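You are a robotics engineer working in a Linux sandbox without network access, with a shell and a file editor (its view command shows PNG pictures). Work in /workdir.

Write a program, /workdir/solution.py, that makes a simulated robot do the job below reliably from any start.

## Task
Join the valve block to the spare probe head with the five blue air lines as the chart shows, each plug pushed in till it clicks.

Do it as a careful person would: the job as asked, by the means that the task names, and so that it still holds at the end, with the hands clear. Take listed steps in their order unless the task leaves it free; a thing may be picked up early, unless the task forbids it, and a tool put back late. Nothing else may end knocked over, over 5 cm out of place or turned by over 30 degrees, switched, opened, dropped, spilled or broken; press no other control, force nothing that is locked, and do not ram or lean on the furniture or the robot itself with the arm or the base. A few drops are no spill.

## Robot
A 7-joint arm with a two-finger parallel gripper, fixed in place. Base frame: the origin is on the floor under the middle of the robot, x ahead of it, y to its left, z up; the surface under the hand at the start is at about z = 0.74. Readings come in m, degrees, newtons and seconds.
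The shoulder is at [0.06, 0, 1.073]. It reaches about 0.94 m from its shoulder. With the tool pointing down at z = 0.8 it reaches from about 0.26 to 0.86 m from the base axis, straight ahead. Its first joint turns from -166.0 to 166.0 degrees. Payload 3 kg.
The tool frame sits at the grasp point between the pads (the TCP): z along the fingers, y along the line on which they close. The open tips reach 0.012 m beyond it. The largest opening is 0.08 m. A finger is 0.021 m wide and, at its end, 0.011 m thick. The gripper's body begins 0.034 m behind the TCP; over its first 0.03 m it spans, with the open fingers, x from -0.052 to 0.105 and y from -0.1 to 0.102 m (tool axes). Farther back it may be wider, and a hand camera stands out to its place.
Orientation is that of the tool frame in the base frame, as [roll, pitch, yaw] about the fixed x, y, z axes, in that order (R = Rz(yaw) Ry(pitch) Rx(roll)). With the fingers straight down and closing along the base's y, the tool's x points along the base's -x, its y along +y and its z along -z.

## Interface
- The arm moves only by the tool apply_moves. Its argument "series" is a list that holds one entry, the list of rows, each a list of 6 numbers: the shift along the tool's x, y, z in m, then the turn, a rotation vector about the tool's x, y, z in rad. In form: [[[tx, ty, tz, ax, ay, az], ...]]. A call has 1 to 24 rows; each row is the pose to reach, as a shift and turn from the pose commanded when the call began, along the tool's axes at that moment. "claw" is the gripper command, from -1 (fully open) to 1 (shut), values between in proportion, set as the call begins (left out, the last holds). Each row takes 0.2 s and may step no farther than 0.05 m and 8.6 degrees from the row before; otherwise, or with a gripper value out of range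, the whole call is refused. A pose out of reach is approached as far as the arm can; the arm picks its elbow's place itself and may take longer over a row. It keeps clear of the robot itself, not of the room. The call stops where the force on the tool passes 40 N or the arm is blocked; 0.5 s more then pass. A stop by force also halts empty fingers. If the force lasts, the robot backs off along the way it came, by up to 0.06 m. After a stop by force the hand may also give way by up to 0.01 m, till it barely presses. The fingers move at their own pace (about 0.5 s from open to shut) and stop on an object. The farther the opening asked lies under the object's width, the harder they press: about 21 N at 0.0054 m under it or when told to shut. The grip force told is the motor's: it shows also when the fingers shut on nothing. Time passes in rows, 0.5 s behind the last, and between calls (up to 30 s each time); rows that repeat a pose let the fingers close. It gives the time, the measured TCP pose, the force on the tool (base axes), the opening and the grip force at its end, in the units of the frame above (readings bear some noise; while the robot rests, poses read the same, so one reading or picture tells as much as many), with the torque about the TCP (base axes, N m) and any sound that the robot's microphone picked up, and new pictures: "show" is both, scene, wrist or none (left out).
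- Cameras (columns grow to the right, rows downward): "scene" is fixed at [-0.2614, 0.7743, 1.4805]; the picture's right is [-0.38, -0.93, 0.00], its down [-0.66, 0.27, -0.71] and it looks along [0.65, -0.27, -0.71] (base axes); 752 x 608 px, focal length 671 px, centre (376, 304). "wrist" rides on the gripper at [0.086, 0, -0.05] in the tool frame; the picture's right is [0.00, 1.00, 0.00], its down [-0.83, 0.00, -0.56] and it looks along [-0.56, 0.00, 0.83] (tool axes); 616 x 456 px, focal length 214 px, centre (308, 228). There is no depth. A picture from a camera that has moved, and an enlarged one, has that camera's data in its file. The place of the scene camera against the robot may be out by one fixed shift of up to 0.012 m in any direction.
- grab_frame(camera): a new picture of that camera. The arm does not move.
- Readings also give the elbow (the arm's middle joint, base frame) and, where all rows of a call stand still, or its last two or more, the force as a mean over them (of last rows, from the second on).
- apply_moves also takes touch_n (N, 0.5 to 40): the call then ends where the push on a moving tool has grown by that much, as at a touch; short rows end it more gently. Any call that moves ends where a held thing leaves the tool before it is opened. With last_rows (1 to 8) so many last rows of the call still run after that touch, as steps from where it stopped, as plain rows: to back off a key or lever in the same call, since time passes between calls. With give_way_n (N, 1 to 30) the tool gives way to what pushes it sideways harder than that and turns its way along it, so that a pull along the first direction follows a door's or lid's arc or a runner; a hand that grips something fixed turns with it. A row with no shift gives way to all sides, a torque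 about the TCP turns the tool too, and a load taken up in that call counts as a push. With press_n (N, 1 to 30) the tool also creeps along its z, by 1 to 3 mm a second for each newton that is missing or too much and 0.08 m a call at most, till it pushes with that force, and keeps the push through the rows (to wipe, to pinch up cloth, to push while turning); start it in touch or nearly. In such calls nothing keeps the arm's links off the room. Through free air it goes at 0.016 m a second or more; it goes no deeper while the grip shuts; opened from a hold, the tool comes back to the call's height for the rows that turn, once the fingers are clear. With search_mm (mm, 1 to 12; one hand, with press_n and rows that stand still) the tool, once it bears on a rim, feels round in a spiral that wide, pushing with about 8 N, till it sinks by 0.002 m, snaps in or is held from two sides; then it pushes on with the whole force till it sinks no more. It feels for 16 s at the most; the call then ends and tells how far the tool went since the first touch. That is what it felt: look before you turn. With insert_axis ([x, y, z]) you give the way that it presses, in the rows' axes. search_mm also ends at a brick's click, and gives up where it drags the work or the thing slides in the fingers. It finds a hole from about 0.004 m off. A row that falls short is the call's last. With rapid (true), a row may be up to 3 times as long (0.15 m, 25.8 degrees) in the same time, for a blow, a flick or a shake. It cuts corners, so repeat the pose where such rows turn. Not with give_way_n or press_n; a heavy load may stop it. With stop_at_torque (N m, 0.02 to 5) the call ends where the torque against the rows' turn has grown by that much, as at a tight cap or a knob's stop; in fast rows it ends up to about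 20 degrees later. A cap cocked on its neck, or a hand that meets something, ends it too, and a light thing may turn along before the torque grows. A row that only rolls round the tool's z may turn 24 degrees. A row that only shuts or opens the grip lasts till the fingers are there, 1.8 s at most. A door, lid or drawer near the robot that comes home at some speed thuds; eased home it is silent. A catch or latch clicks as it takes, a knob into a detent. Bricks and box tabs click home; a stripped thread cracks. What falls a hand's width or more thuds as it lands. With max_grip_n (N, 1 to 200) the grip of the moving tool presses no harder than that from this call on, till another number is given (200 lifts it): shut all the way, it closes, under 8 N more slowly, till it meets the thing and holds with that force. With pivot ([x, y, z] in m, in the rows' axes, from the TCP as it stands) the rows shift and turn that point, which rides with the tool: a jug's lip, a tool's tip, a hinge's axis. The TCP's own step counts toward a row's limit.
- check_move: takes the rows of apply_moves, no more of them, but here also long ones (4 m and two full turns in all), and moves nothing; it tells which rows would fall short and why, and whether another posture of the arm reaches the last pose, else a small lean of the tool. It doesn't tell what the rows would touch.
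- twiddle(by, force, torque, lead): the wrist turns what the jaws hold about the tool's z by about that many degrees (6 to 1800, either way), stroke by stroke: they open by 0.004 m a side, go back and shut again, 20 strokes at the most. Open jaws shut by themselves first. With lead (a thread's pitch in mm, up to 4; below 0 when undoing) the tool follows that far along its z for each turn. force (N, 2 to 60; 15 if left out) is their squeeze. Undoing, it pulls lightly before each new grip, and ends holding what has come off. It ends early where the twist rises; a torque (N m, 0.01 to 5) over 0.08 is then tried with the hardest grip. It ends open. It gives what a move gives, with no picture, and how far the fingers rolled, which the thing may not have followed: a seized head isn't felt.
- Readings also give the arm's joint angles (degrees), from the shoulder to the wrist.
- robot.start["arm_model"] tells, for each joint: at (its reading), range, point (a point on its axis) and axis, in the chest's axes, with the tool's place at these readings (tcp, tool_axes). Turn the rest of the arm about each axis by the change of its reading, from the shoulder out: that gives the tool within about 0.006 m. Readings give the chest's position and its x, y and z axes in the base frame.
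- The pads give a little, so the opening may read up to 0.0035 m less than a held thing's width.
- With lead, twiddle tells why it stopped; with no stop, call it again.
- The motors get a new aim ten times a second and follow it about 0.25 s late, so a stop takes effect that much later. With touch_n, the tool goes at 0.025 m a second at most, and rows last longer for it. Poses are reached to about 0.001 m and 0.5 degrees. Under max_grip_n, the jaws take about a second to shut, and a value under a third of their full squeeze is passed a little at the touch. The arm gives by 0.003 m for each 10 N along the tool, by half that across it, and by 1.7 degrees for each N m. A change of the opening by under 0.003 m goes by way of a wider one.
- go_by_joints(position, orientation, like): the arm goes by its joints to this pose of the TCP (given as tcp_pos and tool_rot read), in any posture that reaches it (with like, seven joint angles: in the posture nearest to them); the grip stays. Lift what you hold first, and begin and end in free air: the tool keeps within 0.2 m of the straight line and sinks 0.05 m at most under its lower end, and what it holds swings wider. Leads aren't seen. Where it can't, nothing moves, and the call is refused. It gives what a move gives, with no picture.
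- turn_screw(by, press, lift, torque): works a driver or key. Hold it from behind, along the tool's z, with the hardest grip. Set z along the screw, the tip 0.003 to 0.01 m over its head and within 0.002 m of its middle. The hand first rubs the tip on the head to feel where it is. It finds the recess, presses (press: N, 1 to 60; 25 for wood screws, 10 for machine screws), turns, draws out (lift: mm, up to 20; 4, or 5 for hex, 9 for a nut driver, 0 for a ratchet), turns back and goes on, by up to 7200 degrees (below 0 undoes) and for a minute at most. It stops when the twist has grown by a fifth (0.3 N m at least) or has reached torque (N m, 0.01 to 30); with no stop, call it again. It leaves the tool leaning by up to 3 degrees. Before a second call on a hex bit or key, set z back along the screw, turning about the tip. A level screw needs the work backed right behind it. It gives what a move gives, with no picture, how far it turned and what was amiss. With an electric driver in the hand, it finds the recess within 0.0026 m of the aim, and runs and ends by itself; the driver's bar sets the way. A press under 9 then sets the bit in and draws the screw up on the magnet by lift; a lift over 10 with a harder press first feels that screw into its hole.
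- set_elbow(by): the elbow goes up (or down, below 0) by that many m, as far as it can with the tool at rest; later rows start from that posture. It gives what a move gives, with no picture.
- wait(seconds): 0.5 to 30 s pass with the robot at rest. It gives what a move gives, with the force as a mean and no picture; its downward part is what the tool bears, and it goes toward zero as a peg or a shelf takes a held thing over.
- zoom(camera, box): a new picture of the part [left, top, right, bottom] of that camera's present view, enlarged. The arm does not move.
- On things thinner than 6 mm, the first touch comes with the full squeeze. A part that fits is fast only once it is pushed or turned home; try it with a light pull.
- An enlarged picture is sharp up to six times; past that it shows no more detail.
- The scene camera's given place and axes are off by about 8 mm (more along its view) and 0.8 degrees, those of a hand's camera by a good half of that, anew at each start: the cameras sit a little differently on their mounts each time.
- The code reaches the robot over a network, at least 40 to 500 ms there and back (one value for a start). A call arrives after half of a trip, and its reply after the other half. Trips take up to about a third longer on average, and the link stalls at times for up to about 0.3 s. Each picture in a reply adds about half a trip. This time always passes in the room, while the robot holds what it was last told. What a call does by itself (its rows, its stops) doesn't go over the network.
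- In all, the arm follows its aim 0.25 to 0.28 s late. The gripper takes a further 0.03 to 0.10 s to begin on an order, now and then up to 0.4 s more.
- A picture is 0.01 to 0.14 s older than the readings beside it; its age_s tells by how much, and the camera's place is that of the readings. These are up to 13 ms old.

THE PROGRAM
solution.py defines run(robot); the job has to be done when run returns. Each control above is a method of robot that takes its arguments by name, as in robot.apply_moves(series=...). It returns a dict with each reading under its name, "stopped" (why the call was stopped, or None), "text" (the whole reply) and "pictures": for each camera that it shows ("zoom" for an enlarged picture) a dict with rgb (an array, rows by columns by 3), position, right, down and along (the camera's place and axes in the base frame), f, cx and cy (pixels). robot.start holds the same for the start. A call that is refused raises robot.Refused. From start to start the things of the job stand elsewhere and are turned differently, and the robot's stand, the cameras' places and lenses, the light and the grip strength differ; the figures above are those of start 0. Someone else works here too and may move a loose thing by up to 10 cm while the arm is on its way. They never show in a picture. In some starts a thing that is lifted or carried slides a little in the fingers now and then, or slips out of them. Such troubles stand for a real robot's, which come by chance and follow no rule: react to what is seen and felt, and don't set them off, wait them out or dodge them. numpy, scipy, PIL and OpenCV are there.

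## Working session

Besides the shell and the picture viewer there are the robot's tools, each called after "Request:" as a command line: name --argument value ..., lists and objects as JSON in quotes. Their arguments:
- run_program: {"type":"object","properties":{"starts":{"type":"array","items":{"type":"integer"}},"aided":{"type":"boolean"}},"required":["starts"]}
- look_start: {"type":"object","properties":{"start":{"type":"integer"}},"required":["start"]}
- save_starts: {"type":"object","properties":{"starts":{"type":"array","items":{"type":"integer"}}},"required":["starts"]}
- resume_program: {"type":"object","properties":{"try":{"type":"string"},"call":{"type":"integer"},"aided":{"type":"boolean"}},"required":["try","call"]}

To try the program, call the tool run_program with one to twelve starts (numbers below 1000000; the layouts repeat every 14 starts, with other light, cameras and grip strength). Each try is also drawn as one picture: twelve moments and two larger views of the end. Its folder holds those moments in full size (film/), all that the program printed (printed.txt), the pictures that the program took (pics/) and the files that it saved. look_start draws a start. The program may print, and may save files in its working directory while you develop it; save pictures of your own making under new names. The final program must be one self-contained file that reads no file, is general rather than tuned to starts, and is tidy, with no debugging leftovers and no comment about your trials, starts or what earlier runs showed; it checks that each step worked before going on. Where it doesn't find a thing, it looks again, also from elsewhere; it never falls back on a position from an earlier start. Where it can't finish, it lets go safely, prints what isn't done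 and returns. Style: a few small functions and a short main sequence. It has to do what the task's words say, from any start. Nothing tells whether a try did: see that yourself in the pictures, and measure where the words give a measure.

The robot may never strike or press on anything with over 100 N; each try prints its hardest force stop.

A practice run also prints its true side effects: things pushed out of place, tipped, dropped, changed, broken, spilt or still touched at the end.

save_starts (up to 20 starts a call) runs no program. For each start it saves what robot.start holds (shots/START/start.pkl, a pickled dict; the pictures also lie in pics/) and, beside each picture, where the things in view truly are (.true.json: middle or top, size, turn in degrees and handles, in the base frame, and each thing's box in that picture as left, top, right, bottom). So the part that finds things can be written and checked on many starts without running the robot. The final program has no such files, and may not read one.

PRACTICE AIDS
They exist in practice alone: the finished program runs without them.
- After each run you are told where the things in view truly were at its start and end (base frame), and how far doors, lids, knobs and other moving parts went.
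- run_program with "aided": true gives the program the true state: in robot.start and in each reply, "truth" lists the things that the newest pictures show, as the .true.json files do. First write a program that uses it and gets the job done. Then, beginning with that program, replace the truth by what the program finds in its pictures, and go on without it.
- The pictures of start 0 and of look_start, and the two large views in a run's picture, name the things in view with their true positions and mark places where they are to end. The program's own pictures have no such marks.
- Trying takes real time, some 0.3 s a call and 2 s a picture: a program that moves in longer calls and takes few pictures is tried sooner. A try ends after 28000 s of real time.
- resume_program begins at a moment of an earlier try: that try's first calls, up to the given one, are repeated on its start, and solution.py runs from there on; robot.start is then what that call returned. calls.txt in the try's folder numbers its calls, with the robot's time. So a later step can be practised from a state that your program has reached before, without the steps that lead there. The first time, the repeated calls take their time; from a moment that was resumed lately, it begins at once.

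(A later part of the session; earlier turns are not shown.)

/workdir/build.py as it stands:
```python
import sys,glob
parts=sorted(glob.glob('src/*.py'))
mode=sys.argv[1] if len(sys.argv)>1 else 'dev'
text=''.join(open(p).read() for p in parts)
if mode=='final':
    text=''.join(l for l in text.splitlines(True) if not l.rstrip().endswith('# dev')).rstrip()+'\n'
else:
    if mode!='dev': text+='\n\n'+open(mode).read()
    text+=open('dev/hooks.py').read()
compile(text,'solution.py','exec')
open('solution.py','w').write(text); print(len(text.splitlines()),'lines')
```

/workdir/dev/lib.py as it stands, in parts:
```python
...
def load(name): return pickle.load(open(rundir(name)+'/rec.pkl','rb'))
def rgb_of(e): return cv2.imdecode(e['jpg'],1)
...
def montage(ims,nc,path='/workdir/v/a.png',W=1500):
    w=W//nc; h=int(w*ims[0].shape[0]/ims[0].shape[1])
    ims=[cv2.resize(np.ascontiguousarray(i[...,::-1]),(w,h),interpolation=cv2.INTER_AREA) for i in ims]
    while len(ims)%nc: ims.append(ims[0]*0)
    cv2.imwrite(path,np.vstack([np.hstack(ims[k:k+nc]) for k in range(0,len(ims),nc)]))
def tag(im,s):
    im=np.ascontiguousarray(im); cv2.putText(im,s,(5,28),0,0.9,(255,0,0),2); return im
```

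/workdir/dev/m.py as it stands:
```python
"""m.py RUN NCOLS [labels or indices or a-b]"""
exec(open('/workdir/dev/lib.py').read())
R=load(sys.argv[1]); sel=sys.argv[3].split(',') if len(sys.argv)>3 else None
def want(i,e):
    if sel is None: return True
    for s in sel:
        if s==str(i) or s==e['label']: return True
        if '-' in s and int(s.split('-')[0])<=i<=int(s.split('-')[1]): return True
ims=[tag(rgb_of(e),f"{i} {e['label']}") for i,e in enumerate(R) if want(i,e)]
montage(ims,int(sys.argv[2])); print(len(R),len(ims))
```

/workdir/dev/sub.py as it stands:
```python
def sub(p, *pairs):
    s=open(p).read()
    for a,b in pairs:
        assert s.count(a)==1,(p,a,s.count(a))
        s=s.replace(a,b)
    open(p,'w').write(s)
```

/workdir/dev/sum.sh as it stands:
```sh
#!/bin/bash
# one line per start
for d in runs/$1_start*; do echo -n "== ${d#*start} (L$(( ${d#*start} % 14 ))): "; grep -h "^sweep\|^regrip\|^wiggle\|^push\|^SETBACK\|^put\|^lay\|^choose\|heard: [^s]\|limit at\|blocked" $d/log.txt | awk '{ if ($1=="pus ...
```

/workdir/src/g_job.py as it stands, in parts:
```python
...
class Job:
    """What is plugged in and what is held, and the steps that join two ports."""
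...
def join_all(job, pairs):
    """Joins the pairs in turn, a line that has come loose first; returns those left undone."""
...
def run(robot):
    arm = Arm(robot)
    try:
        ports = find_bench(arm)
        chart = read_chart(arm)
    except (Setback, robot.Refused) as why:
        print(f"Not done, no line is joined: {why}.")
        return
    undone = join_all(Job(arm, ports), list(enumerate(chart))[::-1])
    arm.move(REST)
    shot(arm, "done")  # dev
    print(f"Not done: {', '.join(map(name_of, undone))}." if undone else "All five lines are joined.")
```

Request:
run_program --starts '[112,113,115,116,117,118,119,120,121,122,123,124]'

```text
start 112: the program ran to its end; ended at 1017 s after 622 calls; force stops 0; side effects: none; picture: runs/045_start112/film.png
truly, at the start (base frame, m): blue air line middle [0.216, 0.482, 0.743]; air line plug middle [0.096, 0.602, 0.746], turned 132.0 degrees; air line plug middle [0.33, 0.358, 0.746], turned 126.0 degrees; blue air line middle [0.285, 0.466, 0.743]; air line plug middle [0.179, 0.598, 0.746], turned 126.0 degrees; air line plug middle [0.385, 0.331, 0.746], turned 120.0 degrees; blue air line middle [0.234, 0.566, 0.743]; air line plug middle [0.12, 0.69, 0.746], turned 130.0 degrees; air line plug middle [0.345, 0.438, 0.746], turned 124.0 degrees; blue air line middle [0.275, 0.612, 0.743]; air line plug middle [0.152, 0.728, 0.746], turned 134.0 degrees; air line plug middle [0.393, 0.492, 0.746], turned 128.0 degrees; blue air line middle [0.295, 0.654, 0.743]; air line plug middle [0.168, 0.765, 0.746], turned 136.0 degrees; air line plug middle [0.418, 0.539, 0.746], turned 130.0 degrees; spring retainer middle [0.033, 0.689, 0.757], turned -45.0 degrees
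truly, at the end (base frame, m): blue air line middle [0.39, 0.719, 0.865]; air line plug middle [0.347, 0.806, 0.861], turned 82.0 degrees; air line plug middle [0.37, 0.648, 0.785], turned -167.0 degrees; blue air line middle [0.467, 0.676, 0.863]; air line plug middle [0.437, 0.715, 0.861], turned 60.0 degrees; air line plug middle [0.438, 0.58, 0.785], turned -163.0 degrees; blue air line middle [0.468, 0.657, 0.89]; air line plug middle [0.528, 0.625, 0.861], turned 86.0 degrees; air line plug middle [0.404, 0.615, 0.787], turned -170.0 degrees; blue air line middle [0.419, 0.71, 0.884]; air line plug middle [0.482, 0.67, 0.865], turned 76.0 degrees; air line plug middle [0.336, 0.682, 0.786], turned -174.0 degrees; blue air line middle [0.349, 0.781, 0.873]; air line plug middle [0.302, 0.716, 0.785], turned 4.0 degrees; air line plug middle [0.392, 0.76, 0.861], turned -93.0 degrees; spring retainer middle [0.033, 0.689, 0.757], turned -45.0 degrees
Line B-4: the plug did not click.
All five lines are joined.
real time 1269

start 113: the program ran to its end; ended at 867 s after 495 calls; force stops 0; side effects: none; picture: runs/045_start113/film.png
truly, at the start (base frame, m): blue air line middle [0.052, 0.526, 0.743]; air line plug middle [-0.068, 0.644, 0.746], turned 133.0 degrees; air line plug middle [0.169, 0.404, 0.746], turned 127.0 degrees; blue air line middle [0.112, 0.51, 0.743]; air line plug middle [-0.005, 0.632, 0.746], turned 131.0 degrees; air line plug middle [0.225, 0.384, 0.746], turned 125.0 degrees; blue air line middle [0.135, 0.551, 0.743]; air line plug middle [0.014, 0.669, 0.746], turned 133.0 degrees; air line plug middle [0.252, 0.429, 0.746], turned 127.0 degrees; blue air line middle [0.126, 0.643, 0.743];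 air line plug middle [0.031, 0.782, 0.746], turned 121.0 degrees; air line plug middle [0.215, 0.5, 0.746], turned 116.0 degrees; blue air line middle [0.2, 0.619, 0.743]; air line plug middle [0.079, 0.737, 0.746], turned 132.0 degrees; air line plug middle [0.316, 0.496, 0.746], turned 127.0 degrees; spring retainer middle [-0.109, 0.689, 0.757], turned -45.0 degrees
truly, at the end (base frame, m): blue air line middle [0.239, 0.71, 0.869]; air line plug middle [0.205, 0.806, 0.861], turned 83.0 degrees; air line plug middle [0.229, 0.648, 0.785], turned -179.0 degrees; blue air line middle [0.325, 0.653, 0.891]; air line plug middle [0.386, 0.625, 0.861], turned 94.0 degrees; air line plug middle [0.263, 0.614, 0.785], turned 179.0 degrees; blue air line middle [0.313, 0.682, 0.863]; air line plug middle [0.296, 0.715, 0.861], turned 91.0 degrees; air line plug middle [0.296, 0.58, 0.785], turned -149.0 degrees; blue air line middle [0.267, 0.7, 0.896]; air line plug middle [0.341, 0.67, 0.861], turned 90.0 degrees; air line plug middle [0.195, 0.682, 0.785], turned -174.0 degrees; blue air line middle [0.209, 0.78, 0.877]; air line plug middle [0.251, 0.76, 0.861], turned 88.0 degrees; air line plug middle [0.161, 0.716, 0.785], turned 180.0 degrees; spring retainer middle [-0.109, 0.689, 0.757], turned -45.0 degrees
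All five lines are joined.
real time 963

start 115: the program ran to its end; ended at 915 s after 499 calls; force stops 0; side effects: none; picture: runs/045_start115/film.png
truly, at the start (base frame, m): blue air line middle [0.356, 0.266, 0.743]; air line plug middle [0.353, 0.435, 0.746], turned 90.0 degrees; air line plug middle [0.356, 0.097, 0.746], turned 85.0 degrees; blue air line middle [0.319, 0.174, 0.743]; air line plug middle [0.319, 0.343, 0.746], turned 87.0 degrees; air line plug middle [0.313, 0.005, 0.746], turned 81.0 degrees; blue air line middle [0.448, 0.136, 0.762]; air line plug middle [0.574, 0.224, 0.753], turned 167.0 degrees; air line plug middle [0.369, -0.002, 0.746], turned 39.0 degrees; blue air line middle [0.418, 0.19, 0.743]; air line plug middle [0.411, 0.359, 0.746], turned 90.0 degrees; air line plug middle [0.42, 0.021, 0.746], turned 85.0 degrees; blue air line middle [0.44, 0.258, 0.743]; air line plug middle [0.431, 0.426, 0.746], turned 90.0 degrees; air line plug middle [0.443, 0.089, 0.746], turned 84.0 degrees; air line chart middle [0.777, 0.197, 0.953], turned -90.0 degrees
truly, at the end (base frame, m): blue air line middle [0.594, 0.133, 0.889]; air line plug middle [0.616, 0.069, 0.862], turned 37.0 degrees; air line plug middle [0.52, 0.149, 0.785], turned 162.0 degrees; blue air line middle [0.584, 0.233, 0.866]; air line plug middle [0.615, 0.325, 0.861], turned 39.0 degrees; air line plug middle [0.52, 0.197, 0.785], turned 146.0 degrees; blue air line middle [0.608, 0.135, 0.867]; air line plug middle [0.615, 0.197, 0.861], turned -3.0 degrees; air line plug middle [0.52, 0.101, 0.785], turned 137.0 degrees; blue air line middle [0.596, 0.205, 0.886]; air line plug middle [0.615, 0.133, 0.861],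 turned 46.0 degrees; air line plug middle [0.52, 0.245, 0.785], turned 147.0 degrees; blue air line middle [0.57, 0.246, 0.867]; air line plug middle [0.52, 0.293, 0.785], turned -28.0 degrees; air line plug middle [0.615, 0.261, 0.861], turned -134.0 degrees; spring retainer middle [0.31, 0.464, 0.757], turned -90.0 degrees
All five lines are joined.
real time 1036

start 116: the program ran to its end; ended at 1332 s after 643 calls; force stops 0; side effects: none; picture: runs/045_start116/film.png
truly, at the start (base frame, m): blue air line middle [0.153, 0.475, 0.743]; air line plug middle [0.032, 0.593, 0.746], turned 133.0 degrees; air line plug middle [0.27, 0.353, 0.746], turned 127.0 degrees; blue air line middle [0.207, 0.475, 0.743]; air line plug middle [0.081, 0.588, 0.746], turned 135.0 degrees; air line plug middle [0.328, 0.357, 0.746], turned 129.0 degrees; blue air line middle [0.22, 0.52, 0.743]; air line plug middle [0.097, 0.636, 0.746], turned 134.0 degrees; air line plug middle [0.339, 0.4, 0.746], turned 128.0 degrees; blue air line middle [0.271, 0.519, 0.743]; air line plug middle [0.148, 0.634, 0.746], turned 134.0 degrees; air line plug middle [0.39, 0.399, 0.746], turned 128.0 degrees; blue air line middle [0.228, 0.583, 0.743]; air line plug middle [0.096, 0.687, 0.746], turned 139.0 degrees; air line plug middle [0.357, 0.473, 0.746], turned 133.0 degrees; bearing shell middle [0.394, 0.257, 0.75], turned -45.0 degrees
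truly, at the end (base frame, m): blue air line middle [0.336, 0.685, 0.863]; air line plug middle [0.312, 0.77, 0.861], turned 27.0 degrees; air line plug middle [0.335, 0.613, 0.785], turned -119.0 degrees; blue air line middle [0.436, 0.601, 0.861]; air line plug middle [0.403, 0.545, 0.786], turned 18.0 degrees; air line plug middle [0.402, 0.68, 0.861], turned -86.0 degrees; blue air line middle [0.441, 0.625, 0.881]; air line plug middle [0.493, 0.59, 0.862], turned 90.0 degrees; air line plug middle [0.369, 0.579, 0.786], turned -178.0 degrees; blue air line middle [0.332, 0.709, 0.858]; air line plug middle [0.267, 0.681, 0.785], turned 15.0 degrees; air line plug middle [0.357, 0.726, 0.862], turned 17.0 degrees; blue air line middle [0.397, 0.647, 0.866]; air line plug middle [0.301, 0.647, 0.785], turned -51.0 degrees; air line plug middle [0.447, 0.635, 0.861], turned -141.0 degrees; spring retainer middle [-0.003, 0.653, 0.757], turned -45.0 degrees
Line C-1: the plug has slid in the fingers.
Line B-4: the plug has slid in the fingers.
Line B-4: the plug has slid in the fingers.
Line A-2: the plug has slid in the fingers.
All five lines are joined.
real time 1405

start 117: the program ran to its end; ended at 1645 s after 853 calls; force stops 0; side effects: none; picture: runs/045_start117/film.png
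truly, at the start (base frame, m): blue air line middle [0.066, 0.501, 0.743]; air line plug middle [-0.037, 0.633, 0.746], turned 132.0 degrees; air line plug middle [0.156, 0.361, 0.746], turned 124.0 degrees; blue air line middle [0.133, 0.407, 0.744]; air line plug middle [0.024, 0.535, 0.747], turned -12.0 degrees; air line plug middle [0.242, 0.279, 0.746], turned 88.0 degrees; blue air line middle [0.132, 0.48, 0.743]; air line plug middle [0.01, 0.598, 0.746], turned 133.0 degrees; air line plug middle [0.249, 0.359, 0.746], turned 123.0 degrees; blue air line middle [0.192, 0.467, 0.743]; air line plug middle [0.069, 0.583, 0.746], turned 134.0 degrees; air line plug middle [0.31, 0.347, 0.746], turned 128.0 degrees; blue air line middle [0.248, 0.521, 0.743]; air line plug middle [0.116, 0.627, 0.746], turned 143.0 degrees; air line plug middle [0.38, 0.415, 0.746], turned 143.0 degrees; spring retainer middle [-0.109, 0.618, 0.757], turned -45.0 degrees
truly, at the end (base frame, m): blue air line middle [0.317, 0.581, 0.898]; air line plug middle [0.386, 0.555, 0.862], turned 92.0 degrees; air line plug middle [0.263, 0.544, 0.788], turned -157.0 degrees; blue air line middle [0.326, 0.606, 0.863]; air line plug middle [0.296, 0.645, 0.861], turned 90.0 degrees; air line plug middle [0.296, 0.51, 0.785], turned -155.0 degrees; blue air line middle [0.24, 0.643, 0.867]; air line plug middle [0.229, 0.578, 0.785], turned 14.0 degrees; air line plug middle [0.206, 0.735, 0.861], turned -91.0 degrees; blue air line middle [0.268, 0.628, 0.895]; air line plug middle [0.34, 0.599, 0.864], turned 140.0 degrees; air line plug middle [0.194, 0.612, 0.785], turned -165.0 degrees; blue air line middle [0.198, 0.704, 0.887]; air line plug middle [0.25, 0.689, 0.861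], turned 89.0 degrees; air line plug middle [0.16, 0.645, 0.786], turned -167.0 degrees; spring retainer middle [-0.109, 0.618, 0.757], turned -45.0 degrees
Line B-4: the plug did not click.
Line B-4: the plug did not click.
Line B-4: the plug did not click.
All five lines are joined.
real time 2030

start 118: the program ran to its end; ended at 989 s after 535 calls; force stops 0; side effects: none; picture: runs/045_start118/film.png
truly, at the start (base frame, m): blue air line middle [0.056, 0.447, 0.743]; air line plug middle [-0.064, 0.566, 0.746], turned 132.0 degrees; air line plug middle [0.171, 0.324, 0.746], turned 127.0 degrees; blue air line middle [0.116, 0.453, 0.743]; air line plug middle [-0.004, 0.572, 0.746], turned 132.0 degrees; air line plug middle [0.232, 0.331, 0.746], turned 127.0 degrees; blue air line middle [0.15, 0.492, 0.743]; air line plug middle [0.017, 0.596, 0.746], turned 138.0 degrees; air line plug middle [0.279, 0.384, 0.746], turned 131.0 degrees; blue air line middle [0.093, 0.576, 0.743]; air line plug middle [-0.027, 0.695, 0.746], turned 133.0 degrees; air line plug middle [0.207, 0.452, 0.746], turned 124.0 degrees; blue air line middle [0.123, 0.608, 0.743]; air line plug middle [0.013, 0.736, 0.746], turned 128.0 degrees; air line plug middle [0.229, 0.477, 0.746], turned 122.0 degrees; spring retainer middle [-0.144, 0.653, 0.757], turned -45.0 degrees
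truly, at the end (base frame, m): blue air line middle [0.318, 0.612, 0.869]; air line plug middle [0.351, 0.589, 0.861], turned 91.0 degrees; air line plug middle [0.227, 0.579, 0.785], turned -165.0 degrees; blue air line middle [0.296, 0.606, 0.856]; air line plug middle [0.261, 0.68, 0.861], turned 99.0 degrees; air line plug middle [0.261, 0.545, 0.785], turned 172.0 degrees; blue air line middle [0.221, 0.697, 0.867]; air line plug middle [0.194, 0.613, 0.785], turned 7.0 degrees; air line plug middle [0.17, 0.77, 0.861], turned -91.0 degrees; blue air line middle [0.255, 0.658, 0.877]; air line plug middle [0.159, 0.647, 0.785], turned 10.0 degrees; air line plug middle [0.305, 0.635, 0.865], turned -86.0 degrees; blue air line middle [0.163, 0.739, 0.889]; air line plug middle [0.215, 0.725, 0.861], turned 95.0 degrees; air line plug middle [0.126, 0.681, 0.785], turned -172.0 degrees; spring retainer middle [-0.144, 0.653, 0.757], turned -45.0 degrees
All five lines are joined.
real time 1055

start 119: the program ran to its end; ended at 942 s after 465 calls; force stops 0; side effects: none; picture: runs/045_start119/film.png
truly, at the start (base frame, m): blue air line middle [0.136, 0.428, 0.743]; air line plug middle [0.016, 0.548, 0.746], turned 132.0 degrees; air line plug middle [0.251, 0.305, 0.746], turned 127.0 degrees; blue air line middle [0.228, 0.423, 0.744]; air line plug middle [0.105, 0.536, 0.746], turned 3.0 degrees; air line plug middle [0.358, 0.315, 0.746], turned 103.0 degrees; blue air line middle [0.159, 0.498, 0.744]; air line plug middle [0.029, 0.605, 0.746], turned 122.0 degrees; air line plug middle [0.291, 0.4, 0.747], turned -24.0 degrees; blue air line middle [0.241, 0.499, 0.743]; air line plug middle [0.12, 0.617,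 0.746], turned 132.0 degrees; air line plug middle [0.357, 0.377, 0.746], turned 127.0 degrees; blue air line middle [0.244, 0.559, 0.743]; air line plug middle [0.131, 0.684, 0.746], turned 129.0 degrees; air line plug middle [0.353, 0.43, 0.746], turned 123.0 degrees; connecting rod middle [0.519, 0.369, 0.75], turned -45.0 degrees
truly, at the end (base frame, m): blue air line middle [0.399, 0.587, 0.886]; air line plug middle [0.457, 0.554, 0.861], turned 90.0 degrees; air line plug middle [0.333, 0.544, 0.785], turned -169.0 degrees; blue air line middle [0.291, 0.639, 0.848]; air line plug middle [0.276, 0.735, 0.861], turned -148.0 degrees; air line plug middle [0.299, 0.577, 0.785], turned 72.0 degrees; blue air line middle [0.402, 0.564, 0.864]; air line plug middle [0.367, 0.51, 0.786], turned 8.0 degrees; air line plug middle [0.367, 0.644, 0.861], turned -96.0 degrees; blue air line middle [0.351, 0.64, 0.881]; air line plug middle [0.412, 0.6, 0.861], turned 32.0 degrees; air line plug middle [0.265, 0.611, 0.785], turned -167.0 degrees; blue air line middle [0.31, 0.644, 0.863]; air line plug middle [0.322, 0.69, 0.861], turned 89.0 degrees; air line plug middle [0.231, 0.645, 0.785], turned -167.0 degrees; spring retainer middle [-0.038, 0.618, 0.757], turned -45.0 degrees
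All five lines are joined.
real time 998

start 120: the program ran to its end; ended at 931 s after 473 calls; force stops 0; side effects: none; picture: runs/045_start120/film.png
truly, at the start (base frame, m): blue air line middle [0.112, 0.369, 0.743]; air line plug middle [-0.007, 0.489, 0.746], turned 132.0 degrees; air line plug middle [0.226, 0.245, 0.746], turned 126.0 degrees; blue air line middle [0.116, 0.445, 0.743]; air line plug middle [-0.008, 0.559, 0.746], turned 134.0 degrees; air line plug middle [0.236, 0.326, 0.746], turned 129.0 degrees; blue air line middle [0.132, 0.48, 0.743]; air line plug middle [0.01, 0.598, 0.746], turned 132.0 degrees; air line plug middle [0.249, 0.359, 0.746], turned 123.0 degrees; blue air line middle [0.169, 0.507, 0.743]; air line plug middle [0.05, 0.627, 0.746], turned 132.0 degrees; air line plug middle [0.283, 0.383, 0.746], turned 126.0 degrees; blue air line middle [0.142, 0.564, 0.743]; air line plug middle [0.015, 0.676, 0.746], turned 135.0 degrees; air line plug middle [0.264, 0.447, 0.746], turned 130.0 degrees; spring retainer middle [-0.109, 0.618, 0.757], turned -45.0 degrees
truly, at the end (base frame, m): blue air line middle [0.328, 0.585, 0.887]; air line plug middle [0.386, 0.554, 0.862], turned 90.0 degrees; air line plug middle [0.263, 0.544, 0.785], turned -169.0 degrees; blue air line middle [0.336, 0.571, 0.861]; air line plug middle [0.296, 0.51, 0.786], turned 18.0 degrees; air line plug middle [0.296, 0.645, 0.861], turned -94.0 degrees; blue air line middle [0.24, 0.647, 0.865]; air line plug middle [0.205, 0.735, 0.861], turned 88.0 degrees; air line plug middle [0.229, 0.577, 0.785], turned -174.0 degrees; blue air line middle [0.275, 0.637, 0.888]; air line plug middle [0.341,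 0.599, 0.861], turned 89.0 degrees; air line plug middle [0.194, 0.611, 0.786], turned -179.0 degrees; blue air line middle [0.226, 0.695, 0.884]; air line plug middle [0.161, 0.645, 0.785], turned 12.0 degrees; air line plug middle [0.251, 0.69, 0.861], turned -85.0 degrees; spring retainer middle [-0.109, 0.618, 0.757], turned -45.0 degrees
All five lines are joined.
real time 960

start 121: the program ran to its end; ended at 792 s after 461 calls; force stops 0; side effects: none; picture: runs/045_start121/film.png
truly, at the start (base frame, m): blue air line middle [0.06, 0.445, 0.743]; air line plug middle [-0.062, 0.562, 0.746], turned 133.0 degrees; air line plug middle [0.178, 0.325, 0.746], turned 128.0 degrees; blue air line middle [0.081, 0.471, 0.743]; air line plug middle [-0.04, 0.589, 0.746], turned 133.0 degrees; air line plug middle [0.197, 0.349, 0.746], turned 127.0 degrees; blue air line middle [0.075, 0.538, 0.743]; air line plug middle [-0.046, 0.655, 0.746], turned 133.0 degrees; air line plug middle [0.193, 0.417, 0.746], turned 127.0 degrees; blue air line middle [0.137, 0.512, 0.743]; air line plug middle [0.021, 0.635, 0.746], turned 130.0 degrees; air line plug middle [0.248, 0.385, 0.746], turned 125.0 degrees; blue air line middle [0.168, 0.552, 0.743]; air line plug middle [0.057, 0.68, 0.746], turned 128.0 degrees; air line plug middle [0.275, 0.421, 0.746], turned 122.0 degrees; spring retainer middle [-0.144, 0.653, 0.757], turned -45.0 degrees
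truly, at the end (base frame, m): blue air line middle [0.306, 0.62, 0.875]; air line plug middle [0.351, 0.589, 0.861], turned 95.0 degrees; air line plug middle [0.227, 0.579, 0.785], turned 172.0 degrees; blue air line middle [0.3, 0.619, 0.86]; air line plug middle [0.261, 0.545, 0.785], turned 21.0 degrees; air line plug middle [0.261, 0.68, 0.861], turned -77.0 degrees; blue air line middle [0.207, 0.682, 0.872]; air line plug middle [0.193, 0.613, 0.785], turned 8.0 degrees; air line plug middle [0.17, 0.77, 0.862], turned -94.0 degrees; blue air line middle [0.166, 0.742, 0.884]; air line plug middle [0.215, 0.725, 0.861], turned 85.0 degrees; air line plug middle [0.125, 0.681, 0.785], turned -166.0 degrees; blue air line middle [0.234, 0.667, 0.894]; air line plug middle [0.306, 0.635, 0.861], turned 82.0 degrees; air line plug middle [0.159, 0.647, 0.786], turned -168.0 degrees; spring retainer middle [-0.144, 0.653, 0.757], turned -45.0 degrees
solution.py:394: UserWarning: Gimbal lock detected. Setting third angle to zero since it is not possible to uniquely determine all angles.
  self.note(self.reply, self.pose)
solution.py:343: UserWarning: Gimbal lock detected. Setting third angle to zero since it is not possible to uniquely determine all angles.
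  miss = self.pose - aim
solution.py:1243: UserWarning: Gimbal lock detected. Setting third angle to zero since it is not possible to uniquely determine all angles.
  _p(f"  [{r['time']:.0f} {_who()}]", np.round(arm.pose[:3]*1000, 1), np.round(arm.pose[3:]).astype(int), 'miss', np.round(np.linalg.norm(miss[:3])*1000, 1), np.round(np.abs(miss[3:]).max(), 1),
All five lines are joined.
real time 893

start 122: the program ran to its end; ended at 1145 s after 590 calls; force stops 0; side effects: none; picture: runs/045_start122/film.png
truly, at the start (base frame, m): blue air line middle [0.075, 0.4, 0.743]; air line plug middle [-0.047, 0.518, 0.746], turned 133.0 degrees; air line plug middle [0.192, 0.279, 0.746], turned 127.0 degrees; blue air line middle [0.067, 0.467, 0.743]; air line plug middle [-0.054, 0.585, 0.746], turned 133.0 degrees; air line plug middle [0.184, 0.345, 0.746], turned 127.0 degrees; blue air line middle [0.131, 0.474, 0.743]; air line plug middle [0.001, 0.582, 0.746], turned 137.0 degrees; air line plug middle [0.257, 0.362, 0.746], turned 132.0 degrees; blue air line middle [0.16, 0.509, 0.743]; air line plug middle [0.039, 0.626, 0.746], turned 132.0 degrees; air line plug middle [0.277, 0.387, 0.746], turned 123.0 degrees; blue air line middle [0.181, 0.56, 0.743]; air line plug middle [0.063, 0.681, 0.746], turned 131.0 degrees; air line plug middle [0.294, 0.435, 0.746], turned 126.0 degrees; rod cap middle [0.34, 0.261, 0.754], turned -45.0 degrees
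truly, at the end (base frame, m): blue air line middle [0.355, 0.577, 0.867]; air line plug middle [0.387, 0.554, 0.861], turned 87.0 degrees; air line plug middle [0.263, 0.544, 0.785], turned -167.0 degrees; blue air line middle [0.321, 0.562, 0.849]; air line plug middle [0.296, 0.645, 0.861], turned 76.0 degrees; air line plug middle [0.297, 0.51, 0.785], turned -176.0 degrees; blue air line middle [0.258, 0.66, 0.869]; air line plug middle [0.229, 0.578, 0.786], turned 12.0 degrees; air line plug middle [0.205, 0.735, 0.861], turned -101.0 degrees; blue air line middle [0.282, 0.629, 0.883]; air line plug middle [0.195, 0.611, 0.785], turned 16.0 degrees; air line plug middle [0.341, 0.599, 0.861], turned -28.0 degrees; blue air line middle [0.198, 0.705, 0.889]; air line plug middle [0.251, 0.69, 0.861], turned 94.0 degrees; air line plug middle [0.16, 0.645, 0.785], turned -161.0 degrees; spring retainer middle [-0.109, 0.618, 0.757], turned -45.0 degrees
Line B-4: the plug is unclear from close by.
Line B-4: the plug has slid in the fingers.
All five lines are joined.
real time 1150

start 123: the program ran to its end; ended at 1104 s after 585 calls; force stops 0; side effects: none; picture: runs/045_start123/film.png
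truly, at the start (base frame, m): blue air line middle [0.113, 0.498, 0.743]; air line plug middle [-0.012, 0.611, 0.746], turned 135.0 degrees; air line plug middle [0.234, 0.381, 0.746], turned 129.0 degrees; blue air line middle [0.151, 0.591, 0.743]; air line plug middle [0.065, 0.737, 0.747], turned 123.0 degrees; air line plug middle [0.232, 0.443, 0.747], turned 120.0 degrees; blue air line middle [0.238, 0.711, 0.81]; air line plug middle [0.349, 0.81, 0.831], turned 127.0 degrees; air line plug middle [0.178, 0.575, 0.749], turned -17.0 degrees; blue air line middle [0.177, 0.578, 0.744]; air line plug middle [0.036, 0.67, 0.746], turned 15.0 degrees; air line plug middle [0.312, 0.479, 0.746], turned 92.0 degrees; blue air line middle [0.26, 0.595, 0.743]; air line plug middle [0.143, 0.716, 0.746], turned 131.0 degrees; air line plug middle [0.373, 0.469, 0.746], turned 125.0 degrees; spring retainer middle [-0.038, 0.689, 0.757], turned -45.0 degrees
truly, at the end (base frame, m): blue air line middle [0.32, 0.72, 0.865]; air line plug middle [0.276, 0.806, 0.861], turned 90.0 degrees; air line plug middle [0.299, 0.648, 0.785], turned -171.0 degrees; blue air line middle [0.397, 0.654, 0.892]; air line plug middle [0.457, 0.625, 0.861], turned 93.0 degrees; air line plug middle [0.334, 0.615, 0.786], turned -164.0 degrees; blue air line middle [0.396, 0.675, 0.862]; air line plug middle [0.367, 0.715, 0.861], turned 105.0 degrees; air line plug middle [0.367, 0.58, 0.785], turned -163.0 degrees; blue air line middle [0.269, 0.776, 0.887]; air line plug middle [0.321, 0.76, 0.861], turned 90.0 degrees; air line plug middle [0.231, 0.716, 0.785], turned -164.0 degrees; blue air line middle [0.339, 0.71, 0.888]; air line plug middle [0.411, 0.67, 0.862],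 turned 102.0 degrees; air line plug middle [0.265, 0.682, 0.785], turned -171.0 degrees; spring retainer middle [-0.038, 0.689, 0.757], turned -45.0 degrees
All five lines are joined.
real time 1294

start 124: the program ran to its end; ended at 983 s after 534 calls; force stops 1, the hardest at 40 N; side effects: none; picture: runs/045_start124/film.png
truly, at the start (base frame, m): blue air line middle [0.198, 0.378, 0.743]; air line plug middle [0.076, 0.494, 0.746], turned 139.0 degrees; air line plug middle [0.313, 0.254, 0.746], turned 134.0 degrees; blue air line middle [0.146, 0.457, 0.743]; air line plug middle [0.009, 0.553, 0.746], turned 131.0 degrees; air line plug middle [0.273, 0.347, 0.746], turned 129.0 degrees; blue air line middle [0.172, 0.574, 0.744]; air line plug middle [0.093, 0.722, 0.746], turned 107.0 degrees; air line plug middle [0.245, 0.424, 0.746], turned 153.0 degrees; blue air line middle [0.254, 0.432, 0.744]; air line plug middle [0.15, 0.562, 0.747], turned -42.0 degrees; air line plug middle [0.334, 0.284, 0.746], turned 105.0 degrees; blue air line middle [0.187, 0.551, 0.743]; air line plug middle [0.04, 0.634, 0.746], turned 146.0 degrees; air line plug middle [0.333, 0.467, 0.746], turned 134.0 degrees; bearing shell middle [0.358, 0.222, 0.75], turned -45.0 degrees
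truly, at the end (base frame, m): blue air line middle [0.423, 0.552, 0.855]; air line plug middle [0.333, 0.543, 0.785], turned 25.0 degrees; air line plug middle [0.458, 0.554, 0.862], turned -88.0 degrees; blue air line middle [0.407, 0.576, 0.857]; air line plug middle [0.367, 0.51, 0.785], turned -4.0 degrees; air line plug middle [0.367, 0.645, 0.861], turned -90.0 degrees; blue air line middle [0.297, 0.658, 0.863]; air line plug middle [0.321, 0.69, 0.861], turned -90.0 degrees; air line plug middle [0.231, 0.645, 0.786], turned -77.0 degrees; blue air line middle [0.3, 0.64, 0.857]; air line plug middle [0.276, 0.735, 0.861], turned 91.0 degrees; air line plug middle [0.3, 0.578, 0.785], turned 177.0 degrees; blue air line middle [0.358, 0.594, 0.852]; air line plug middle [0.266, 0.611, 0.785], turned 15.0 degrees; air line plug middle [0.412, 0.6, 0.861], turned -87.0 degrees; spring retainer middle [-0.038, 0.618, 0.757], turned -45.0 degrees
Line D-5: the fingers do not get down beside the plug.
Line A-2: the plug has slid in the fingers.
All five lines are joined.
real time 1038
```

```bash
cd /workdir; sh dev/sum.sh 045; for s in 112 117 118; do echo $s; grep "^push\|^sweep\|^SETB" runs/045_start$s/log.txt | tr '\n' ';' | sed 's/push//g; s/sweep 0.0 0.0/S/g'; echo; done
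```

```text
== 112 (L0): Dl+ Dr+ Dl+ D+ Dl+ D+ oput Dl+ DwvSwvSwwvSwwv[the plug did not click] put DwwvSw+ oput Dl+ DwvS+ ports ABCDE12345
== 113 (L1): Dl+ oput D+ Dl+ D+ Dl+ D+ oput Dl+ D+ oput Dl+ D+ ports ABCDE12345
== 115 (L3): Dl+ Dr+ Dl+ Dr+ Dl+ D+ oput Dl+ D+ oput Dl+ DwvS+ ports ABCDE12345
== 116 (L4): Dlw+ D+ Dl+ D+ Dl[the plug has slid in the fingers] put Drl+ D+ Dl[the plug has slid in the fingers] put Dl+ Dwwv[the plug has slid in the fingers] put Dw+ Dl-+ D[the plug has slid in the fingers] put DwvSwvSw+ ports ABCDE12345
== 117 (L5): Dl+ D+ Dl+ D+ Dl+ D+ oput Dl+ DwvSwwvSwvSwwwv[the plug did not click] put DwvSwwvSwvSwwwv[the plug did not click] put DrwvSwvSwwvSwwv[the plug did not click] put DwvSwvSwvSw+ oput Dl+ D+ ports ABCDE12345
== 118 (L6): Dl+ D+ Dl+ D+ Dl+ D+ oput Dl+ DwvSwvSwwvSww+ oput Dl+ D+ ports ABCDE12345
== 119 (L7): Dl+ D+ Dl+ D+ Dl+ D+ oput Dl+ D+ oput Dl+ D+ ports ABCDE12345
== 120 (L8): Dl+ Dr+ Dl+ D+ Dl+ D+ oput Dl+ D+ oput Dl+ D+ ports ABCDE12345
== 121 (L9): Dl+ Dr+ Dl+ D+ Dl+ D+ oput Dl+ D+ Dl+ D+ ports ABCDE12345
== 122 (L10): Dl+ D+ Dl+ DwwvS-S+ Dl+ D+ o[the plug is unclear from close by] oput Dl+ DwwvSwwv[the plug has slid in the fingers] put D+ oput Dl+ D+ ports ABCDE12345
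== 123 (L11): oput Dl+ Dr+ Dl+ D+ Dl+ D+ oput Dl+ DwvSwvSwvSww+ oput Dl+ DwwvS+ ports ABCDE12345
== 124 (L12): D{STOP}l+ D+ Dl+ o[the fingers do not get down beside] oput D+ Dl+ D+ Dl+ D+ oput Dl[the plug has slid in the fingers] put Drlww+ D+ ports ABCDE12345
112
 0.1 -0.2 -10.8 13.2 True; -1.0 -0.1 -10.8 14.6 True; -0.4 -0.3 -9.7 15.6 True; -0.4 -0.0 -10.4 17.8 True; 0.2 -0.4 -10.3 16.1 True; -0.1 0.0 -10.0 15.6 True; 0.6 -0.3 -9.7 17.8 True; 0.5 -0.5 -9.2 13.2 False;S 0.014; 0.7 -0.2 -8.9 13.2 False;S -0.014; -0.4 0.2 -8.3 13.6 False;S 0.014; -0.0 -0.1 -8.5 19.6 False;SETBACK the plug did not click; 0.1 -0.8 -9.2 18.4 False;S 0.014; 0.3 -0.2 -8.4 19.5 True; -0.9 0.0 -9.8 15.9 True; 0.0 -0.1 -8.7 15.3 False;S 0.014; -0.5 -0.2 -10.3 16.9 True;
117
 0.1 -0.4 -10.6 18.2 True; 0.4 -0.2 -9.9 18.3 True; -0.2 -0.6 -10.1 20.1 True; -0.1 -0.4 -10.6 16.8 True; 0.1 -0.5 -10.3 19.9 True; 0.5 -0.5 -10.8 16.4 True; -0.1 -0.5 -9.4 21.4 True; 0.9 -1.2 -8.1 13.7 False;S 0.014; -0.3 -0.4 -9.4 15.6 False;S -0.014; -0.4 -0.5 -8.3 13.6 False;S 0.014; 1.2 -0.6 -9.9 25.2 False;SETBACK the plug did not click; 0.9 -0.5 -8.0 13.6 False;S 0.014; 2.1 -0.7 -10.0 15.8 False;S -0.014; 0.3 -0.4 -8.3 13.4 False;S 0.014; 2.6 -0.7 -10.2 21.7 False;SETBACK the plug did not click; 0.6 -0.5 -8.4 14.1 False;S 0.014; 0.6 -0.3 -8.3 14.6 False;S -0.014; -0.4 -0.3 -9.2 18.6 False;S 0.014; 0.2 -0.6 -8.5 21.9 False;SETBACK the plug did not click; 0.9 -0.7 -8.7 13.8 False;S 0.014; -0.3 -0.4 -8.1 14.3 False;S -0.014; -0.9 -0.2 -8.2 14.0 False;S 0.014; 0.1 -0.5 -9.0 25.0 True; 0.4 -0.3 -9.9 17.7 True; 0.1 -0.3 -10.5 13.8 True;
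118
 0.2 0.3 -9.9 20.5 True; 0.2 0.1 -10.6 17.6 True; 0.6 0.2 -9.7 18.8 True; 0.9 0.2 -9.9 14.4 True; 0.7 0.2 -9.2 13.7 True; 0.2 0.2 -9.8 13.3 True; 0.7 -0.2 -10.0 17.4 True; 0.9 0.0 -8.3 13.0 False;S 0.014; -0.3 -0.2 -8.5 13.6 False;S -0.014; -0.4 0.3 -8.9 17.3 False;S 0.014; 0.7 -0.3 -9.8 21.3 True; 1.1 -0.1 -10.4 17.0 True; 0.4 -0.1 -10.0 13.5 True;
```

```bash
cd /workdir && cat dev/lib.py; cat /tmp/t53.py; grep -n "pic.*\(push_home\|check_ports\|scene\|done\)" runs/045_start117/log.txt | awk '{printf "%s %s; ", $3, $4}'
```

```text
import glob,pickle,sys,time
exec(''.join(open(p).read() for p in sorted(glob.glob('/workdir/src/*.py')))+'\nrun=globals().get("run")\n'+open('/workdir/dev/hooks.py').read())
def rundir(name):
    return sorted(glob.glob('/workdir/runs/*'))[-1] if name=='last' else sorted(glob.glob(f'/workdir/runs/{name}*'))[0]
def load(name): return pickle.load(open(rundir(name)+'/rec.pkl','rb'))
def rgb_of(e): return cv2.imdecode(e['jpg'],1)
def view(e): return View(rgb_of(e),*e['cam'])
def montage(ims,nc,path='/workdir/v/a.png',W=1500):
    w=W//nc; h=int(w*ims[0].shape[0]/ims[0].shape[1])
    ims=[cv2.resize(np.ascontiguousarray(i[...,::-1]),(w,h),interpolation=cv2.INTER_AREA) for i in ims]
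    while len(ims)%nc: ims.append(ims[0]*0)
    cv2.imwrite(path,np.vstack([np.hstack(ims[k:k+nc]) for k in range(0,len(ims),nc)]))
def tag(im,s):
    im=np.ascontiguousarray(im); cv2.putText(im,s,(5,28),0,0.9,(255,0,0),2); return im
exec(open('/workdir/dev/lib.py').read())
ims=[]
for n,sel in (('041_start84',(0,1,2,4)),('041_start91',(1,2,3,5)),('039_start61',(0,2,3,5)),('039_start64',(2,3,4,5))):
    R=load(n); ks=[k for k,e in enumerate(R) if e['label']=='push_home']; print(n,ks)
    ims+=[tag(rgb_of(R[ks[min(i,len(ks)-1)]]),f'{n[-2:]} {ks[min(i,len(ks)-1)]}') for i in sel]
montage(ims,4)
23 check_ports>; 40 check_ports>; 57 check_ports>; 80 push_home>; 83 push_home>; 84 push_home>; 87 push_home>; 90 push_home>; 91 push_home>; 92 push_home>; 93 scene>; 102 push_home>; 105 push_home>; 106 push_home>; 109 push_home>; 112 push_home>; 113 push_home>; 114 push_home>; 115 scene>; 124 push_home>; 127 push_home>; 130 push_home>; 131 push_home>; 134 push_home>; 135 push_home>; 136 scene>; 145 push_home>; 148 push_home>; 151 push_home>; 154 push_home>; 155 check_ports>; 178 check_ports>; 179 done>; 
```

```bash
cd /workdir && python dev/m.py 045_start117 3 23,40,57,78,80,83,87,93,155
```

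```text
180 9
```

View /workdir/v/a.png

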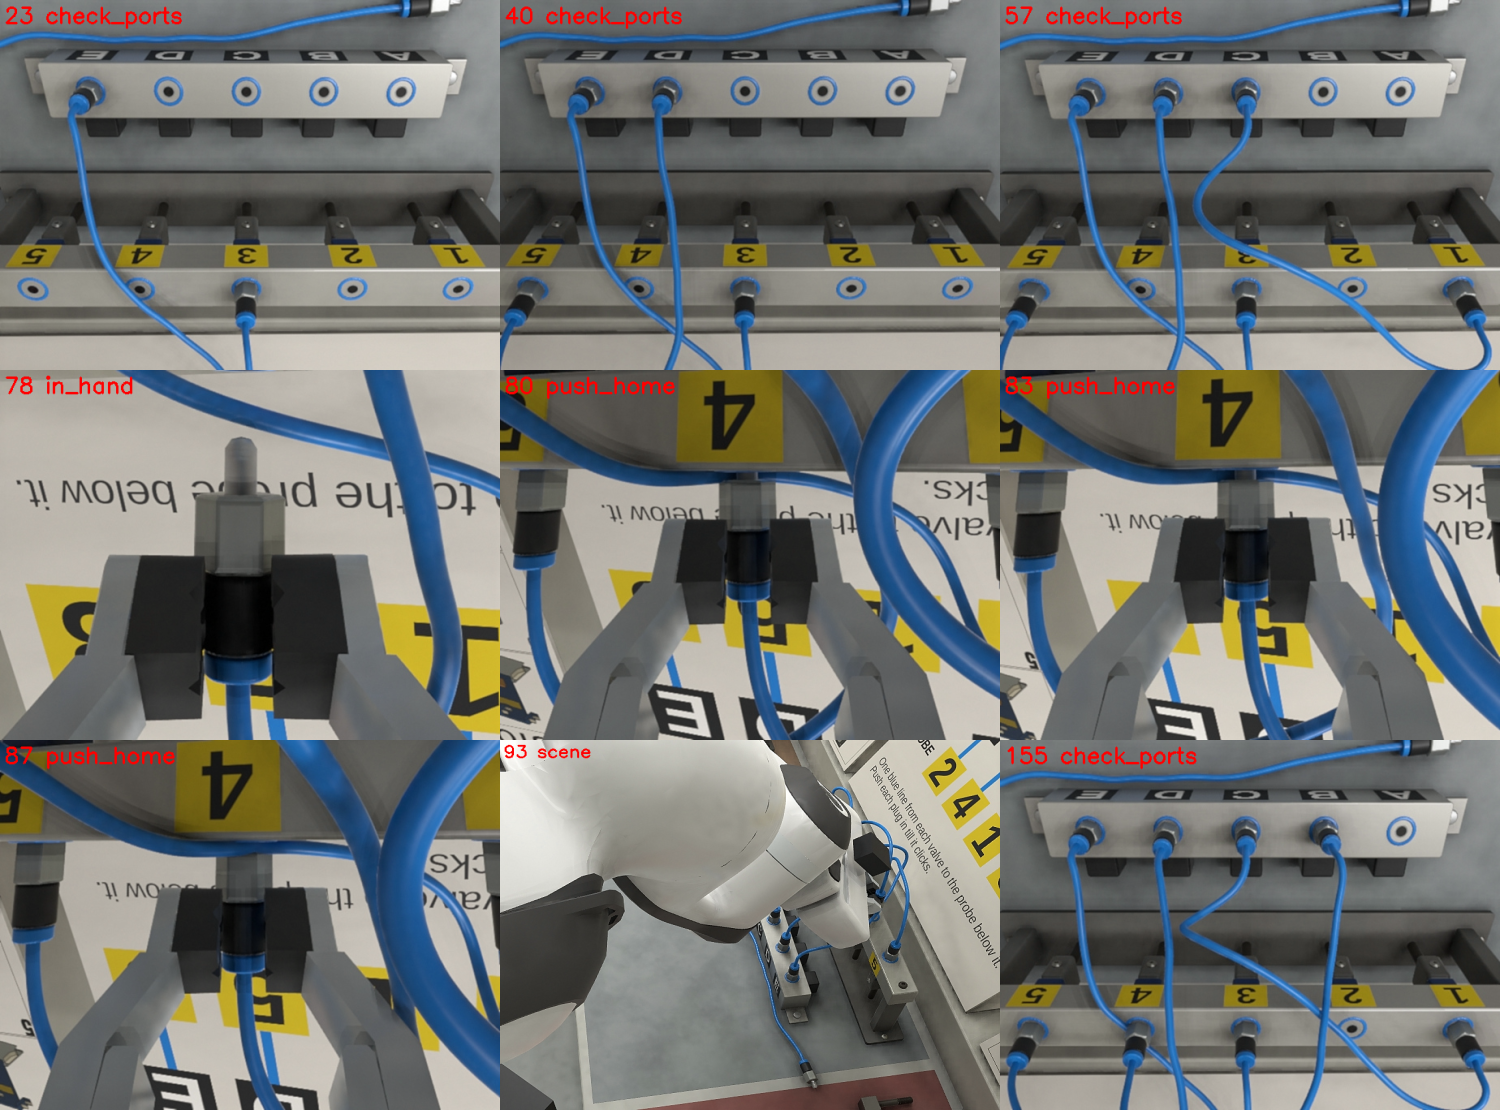

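```bash
cd /workdir && cat > /tmp/t60.py <<'E'
exec(open('/workdir/dev/lib.py').read())
ims=[]
for d in sorted(glob.glob(f'/workdir/runs/{sys.argv[1]}_start*')):
    R=pickle.load(open(d+'/rec.pkl','rb')); ks=[k for k,e in enumerate(R) if e['label']=='check_ports']
    for i in map(int,sys.argv[2].split(',')):
        if i<len(ks): ims.append(tag(rgb_of(R[ks[i]]),d[-3:]))
montage(ims,int(sys.argv[3]) if len(sys.argv)>3 else 4,W=1600)
E
cp /tmp/t60.py dev/ports.py; python dev/ports.py 045 -1
```

```text
(no output)
```

View /workdir/v/a.png

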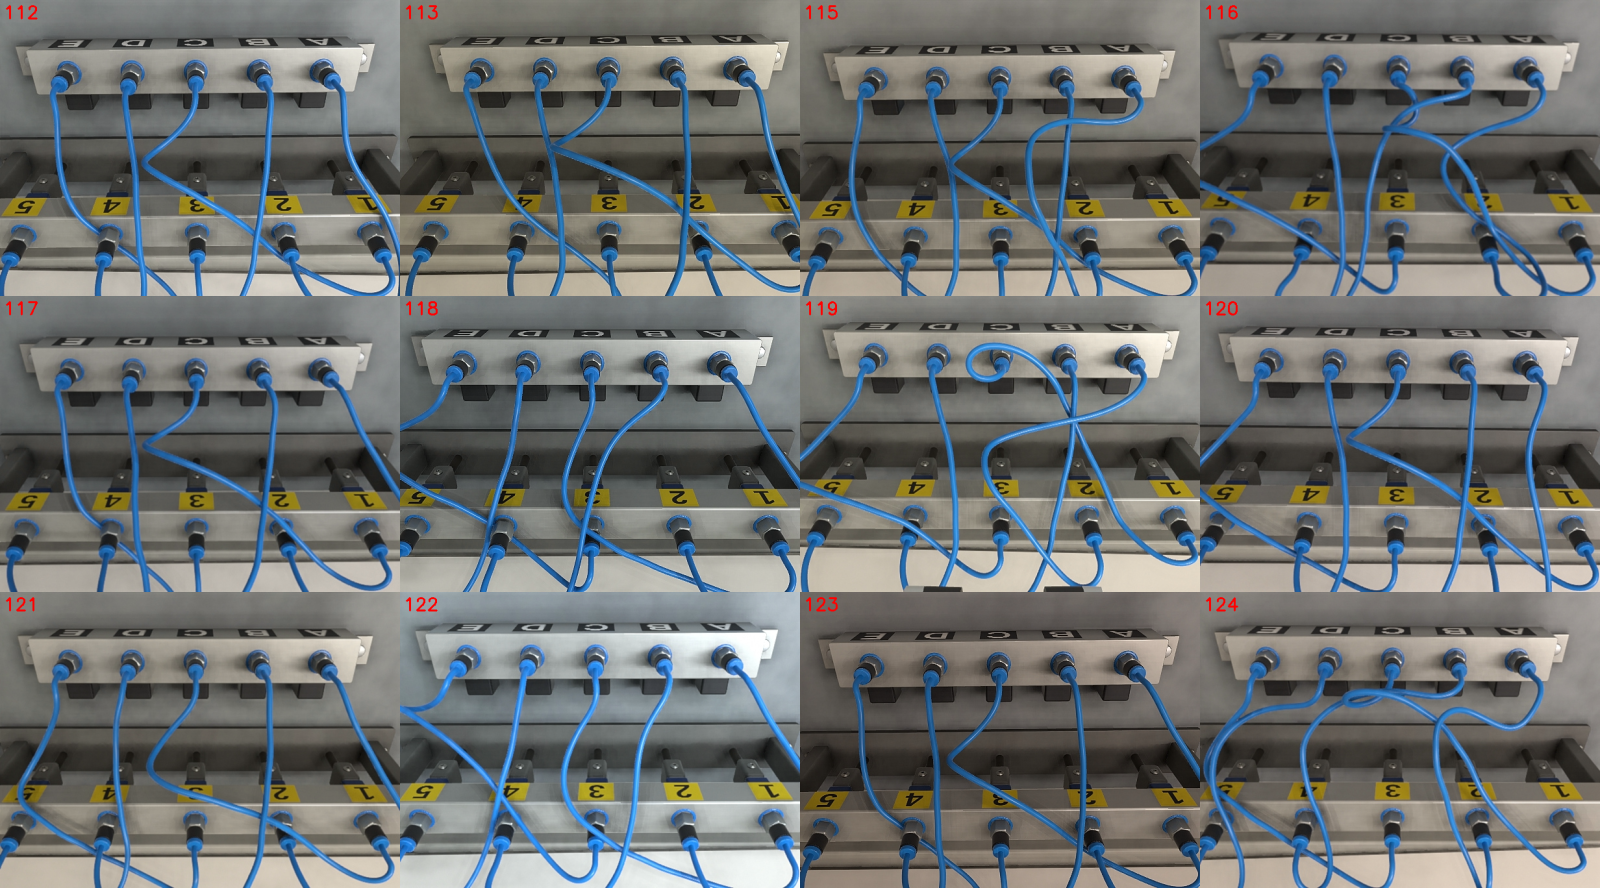

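```bash
cd /workdir && python - <<'E'
exec(open('dev/sub.py').read())
sub('src/g_job.py',("""    undone = join_all(Job(arm, ports), list(enumerate(chart))[::-1])
""","""    # A line that runs to the left sags onto the ports that it passes, so those are filled before it.
    pairs = sorted(enumerate(chart), key=lambda pair: (ports[pair[1], 0] < ports[pair[0], 0], -pair[0]))
    undone = join_all(Job(arm, ports), pairs)
"""))
E
python build.py
```

```text
1268 lines
```

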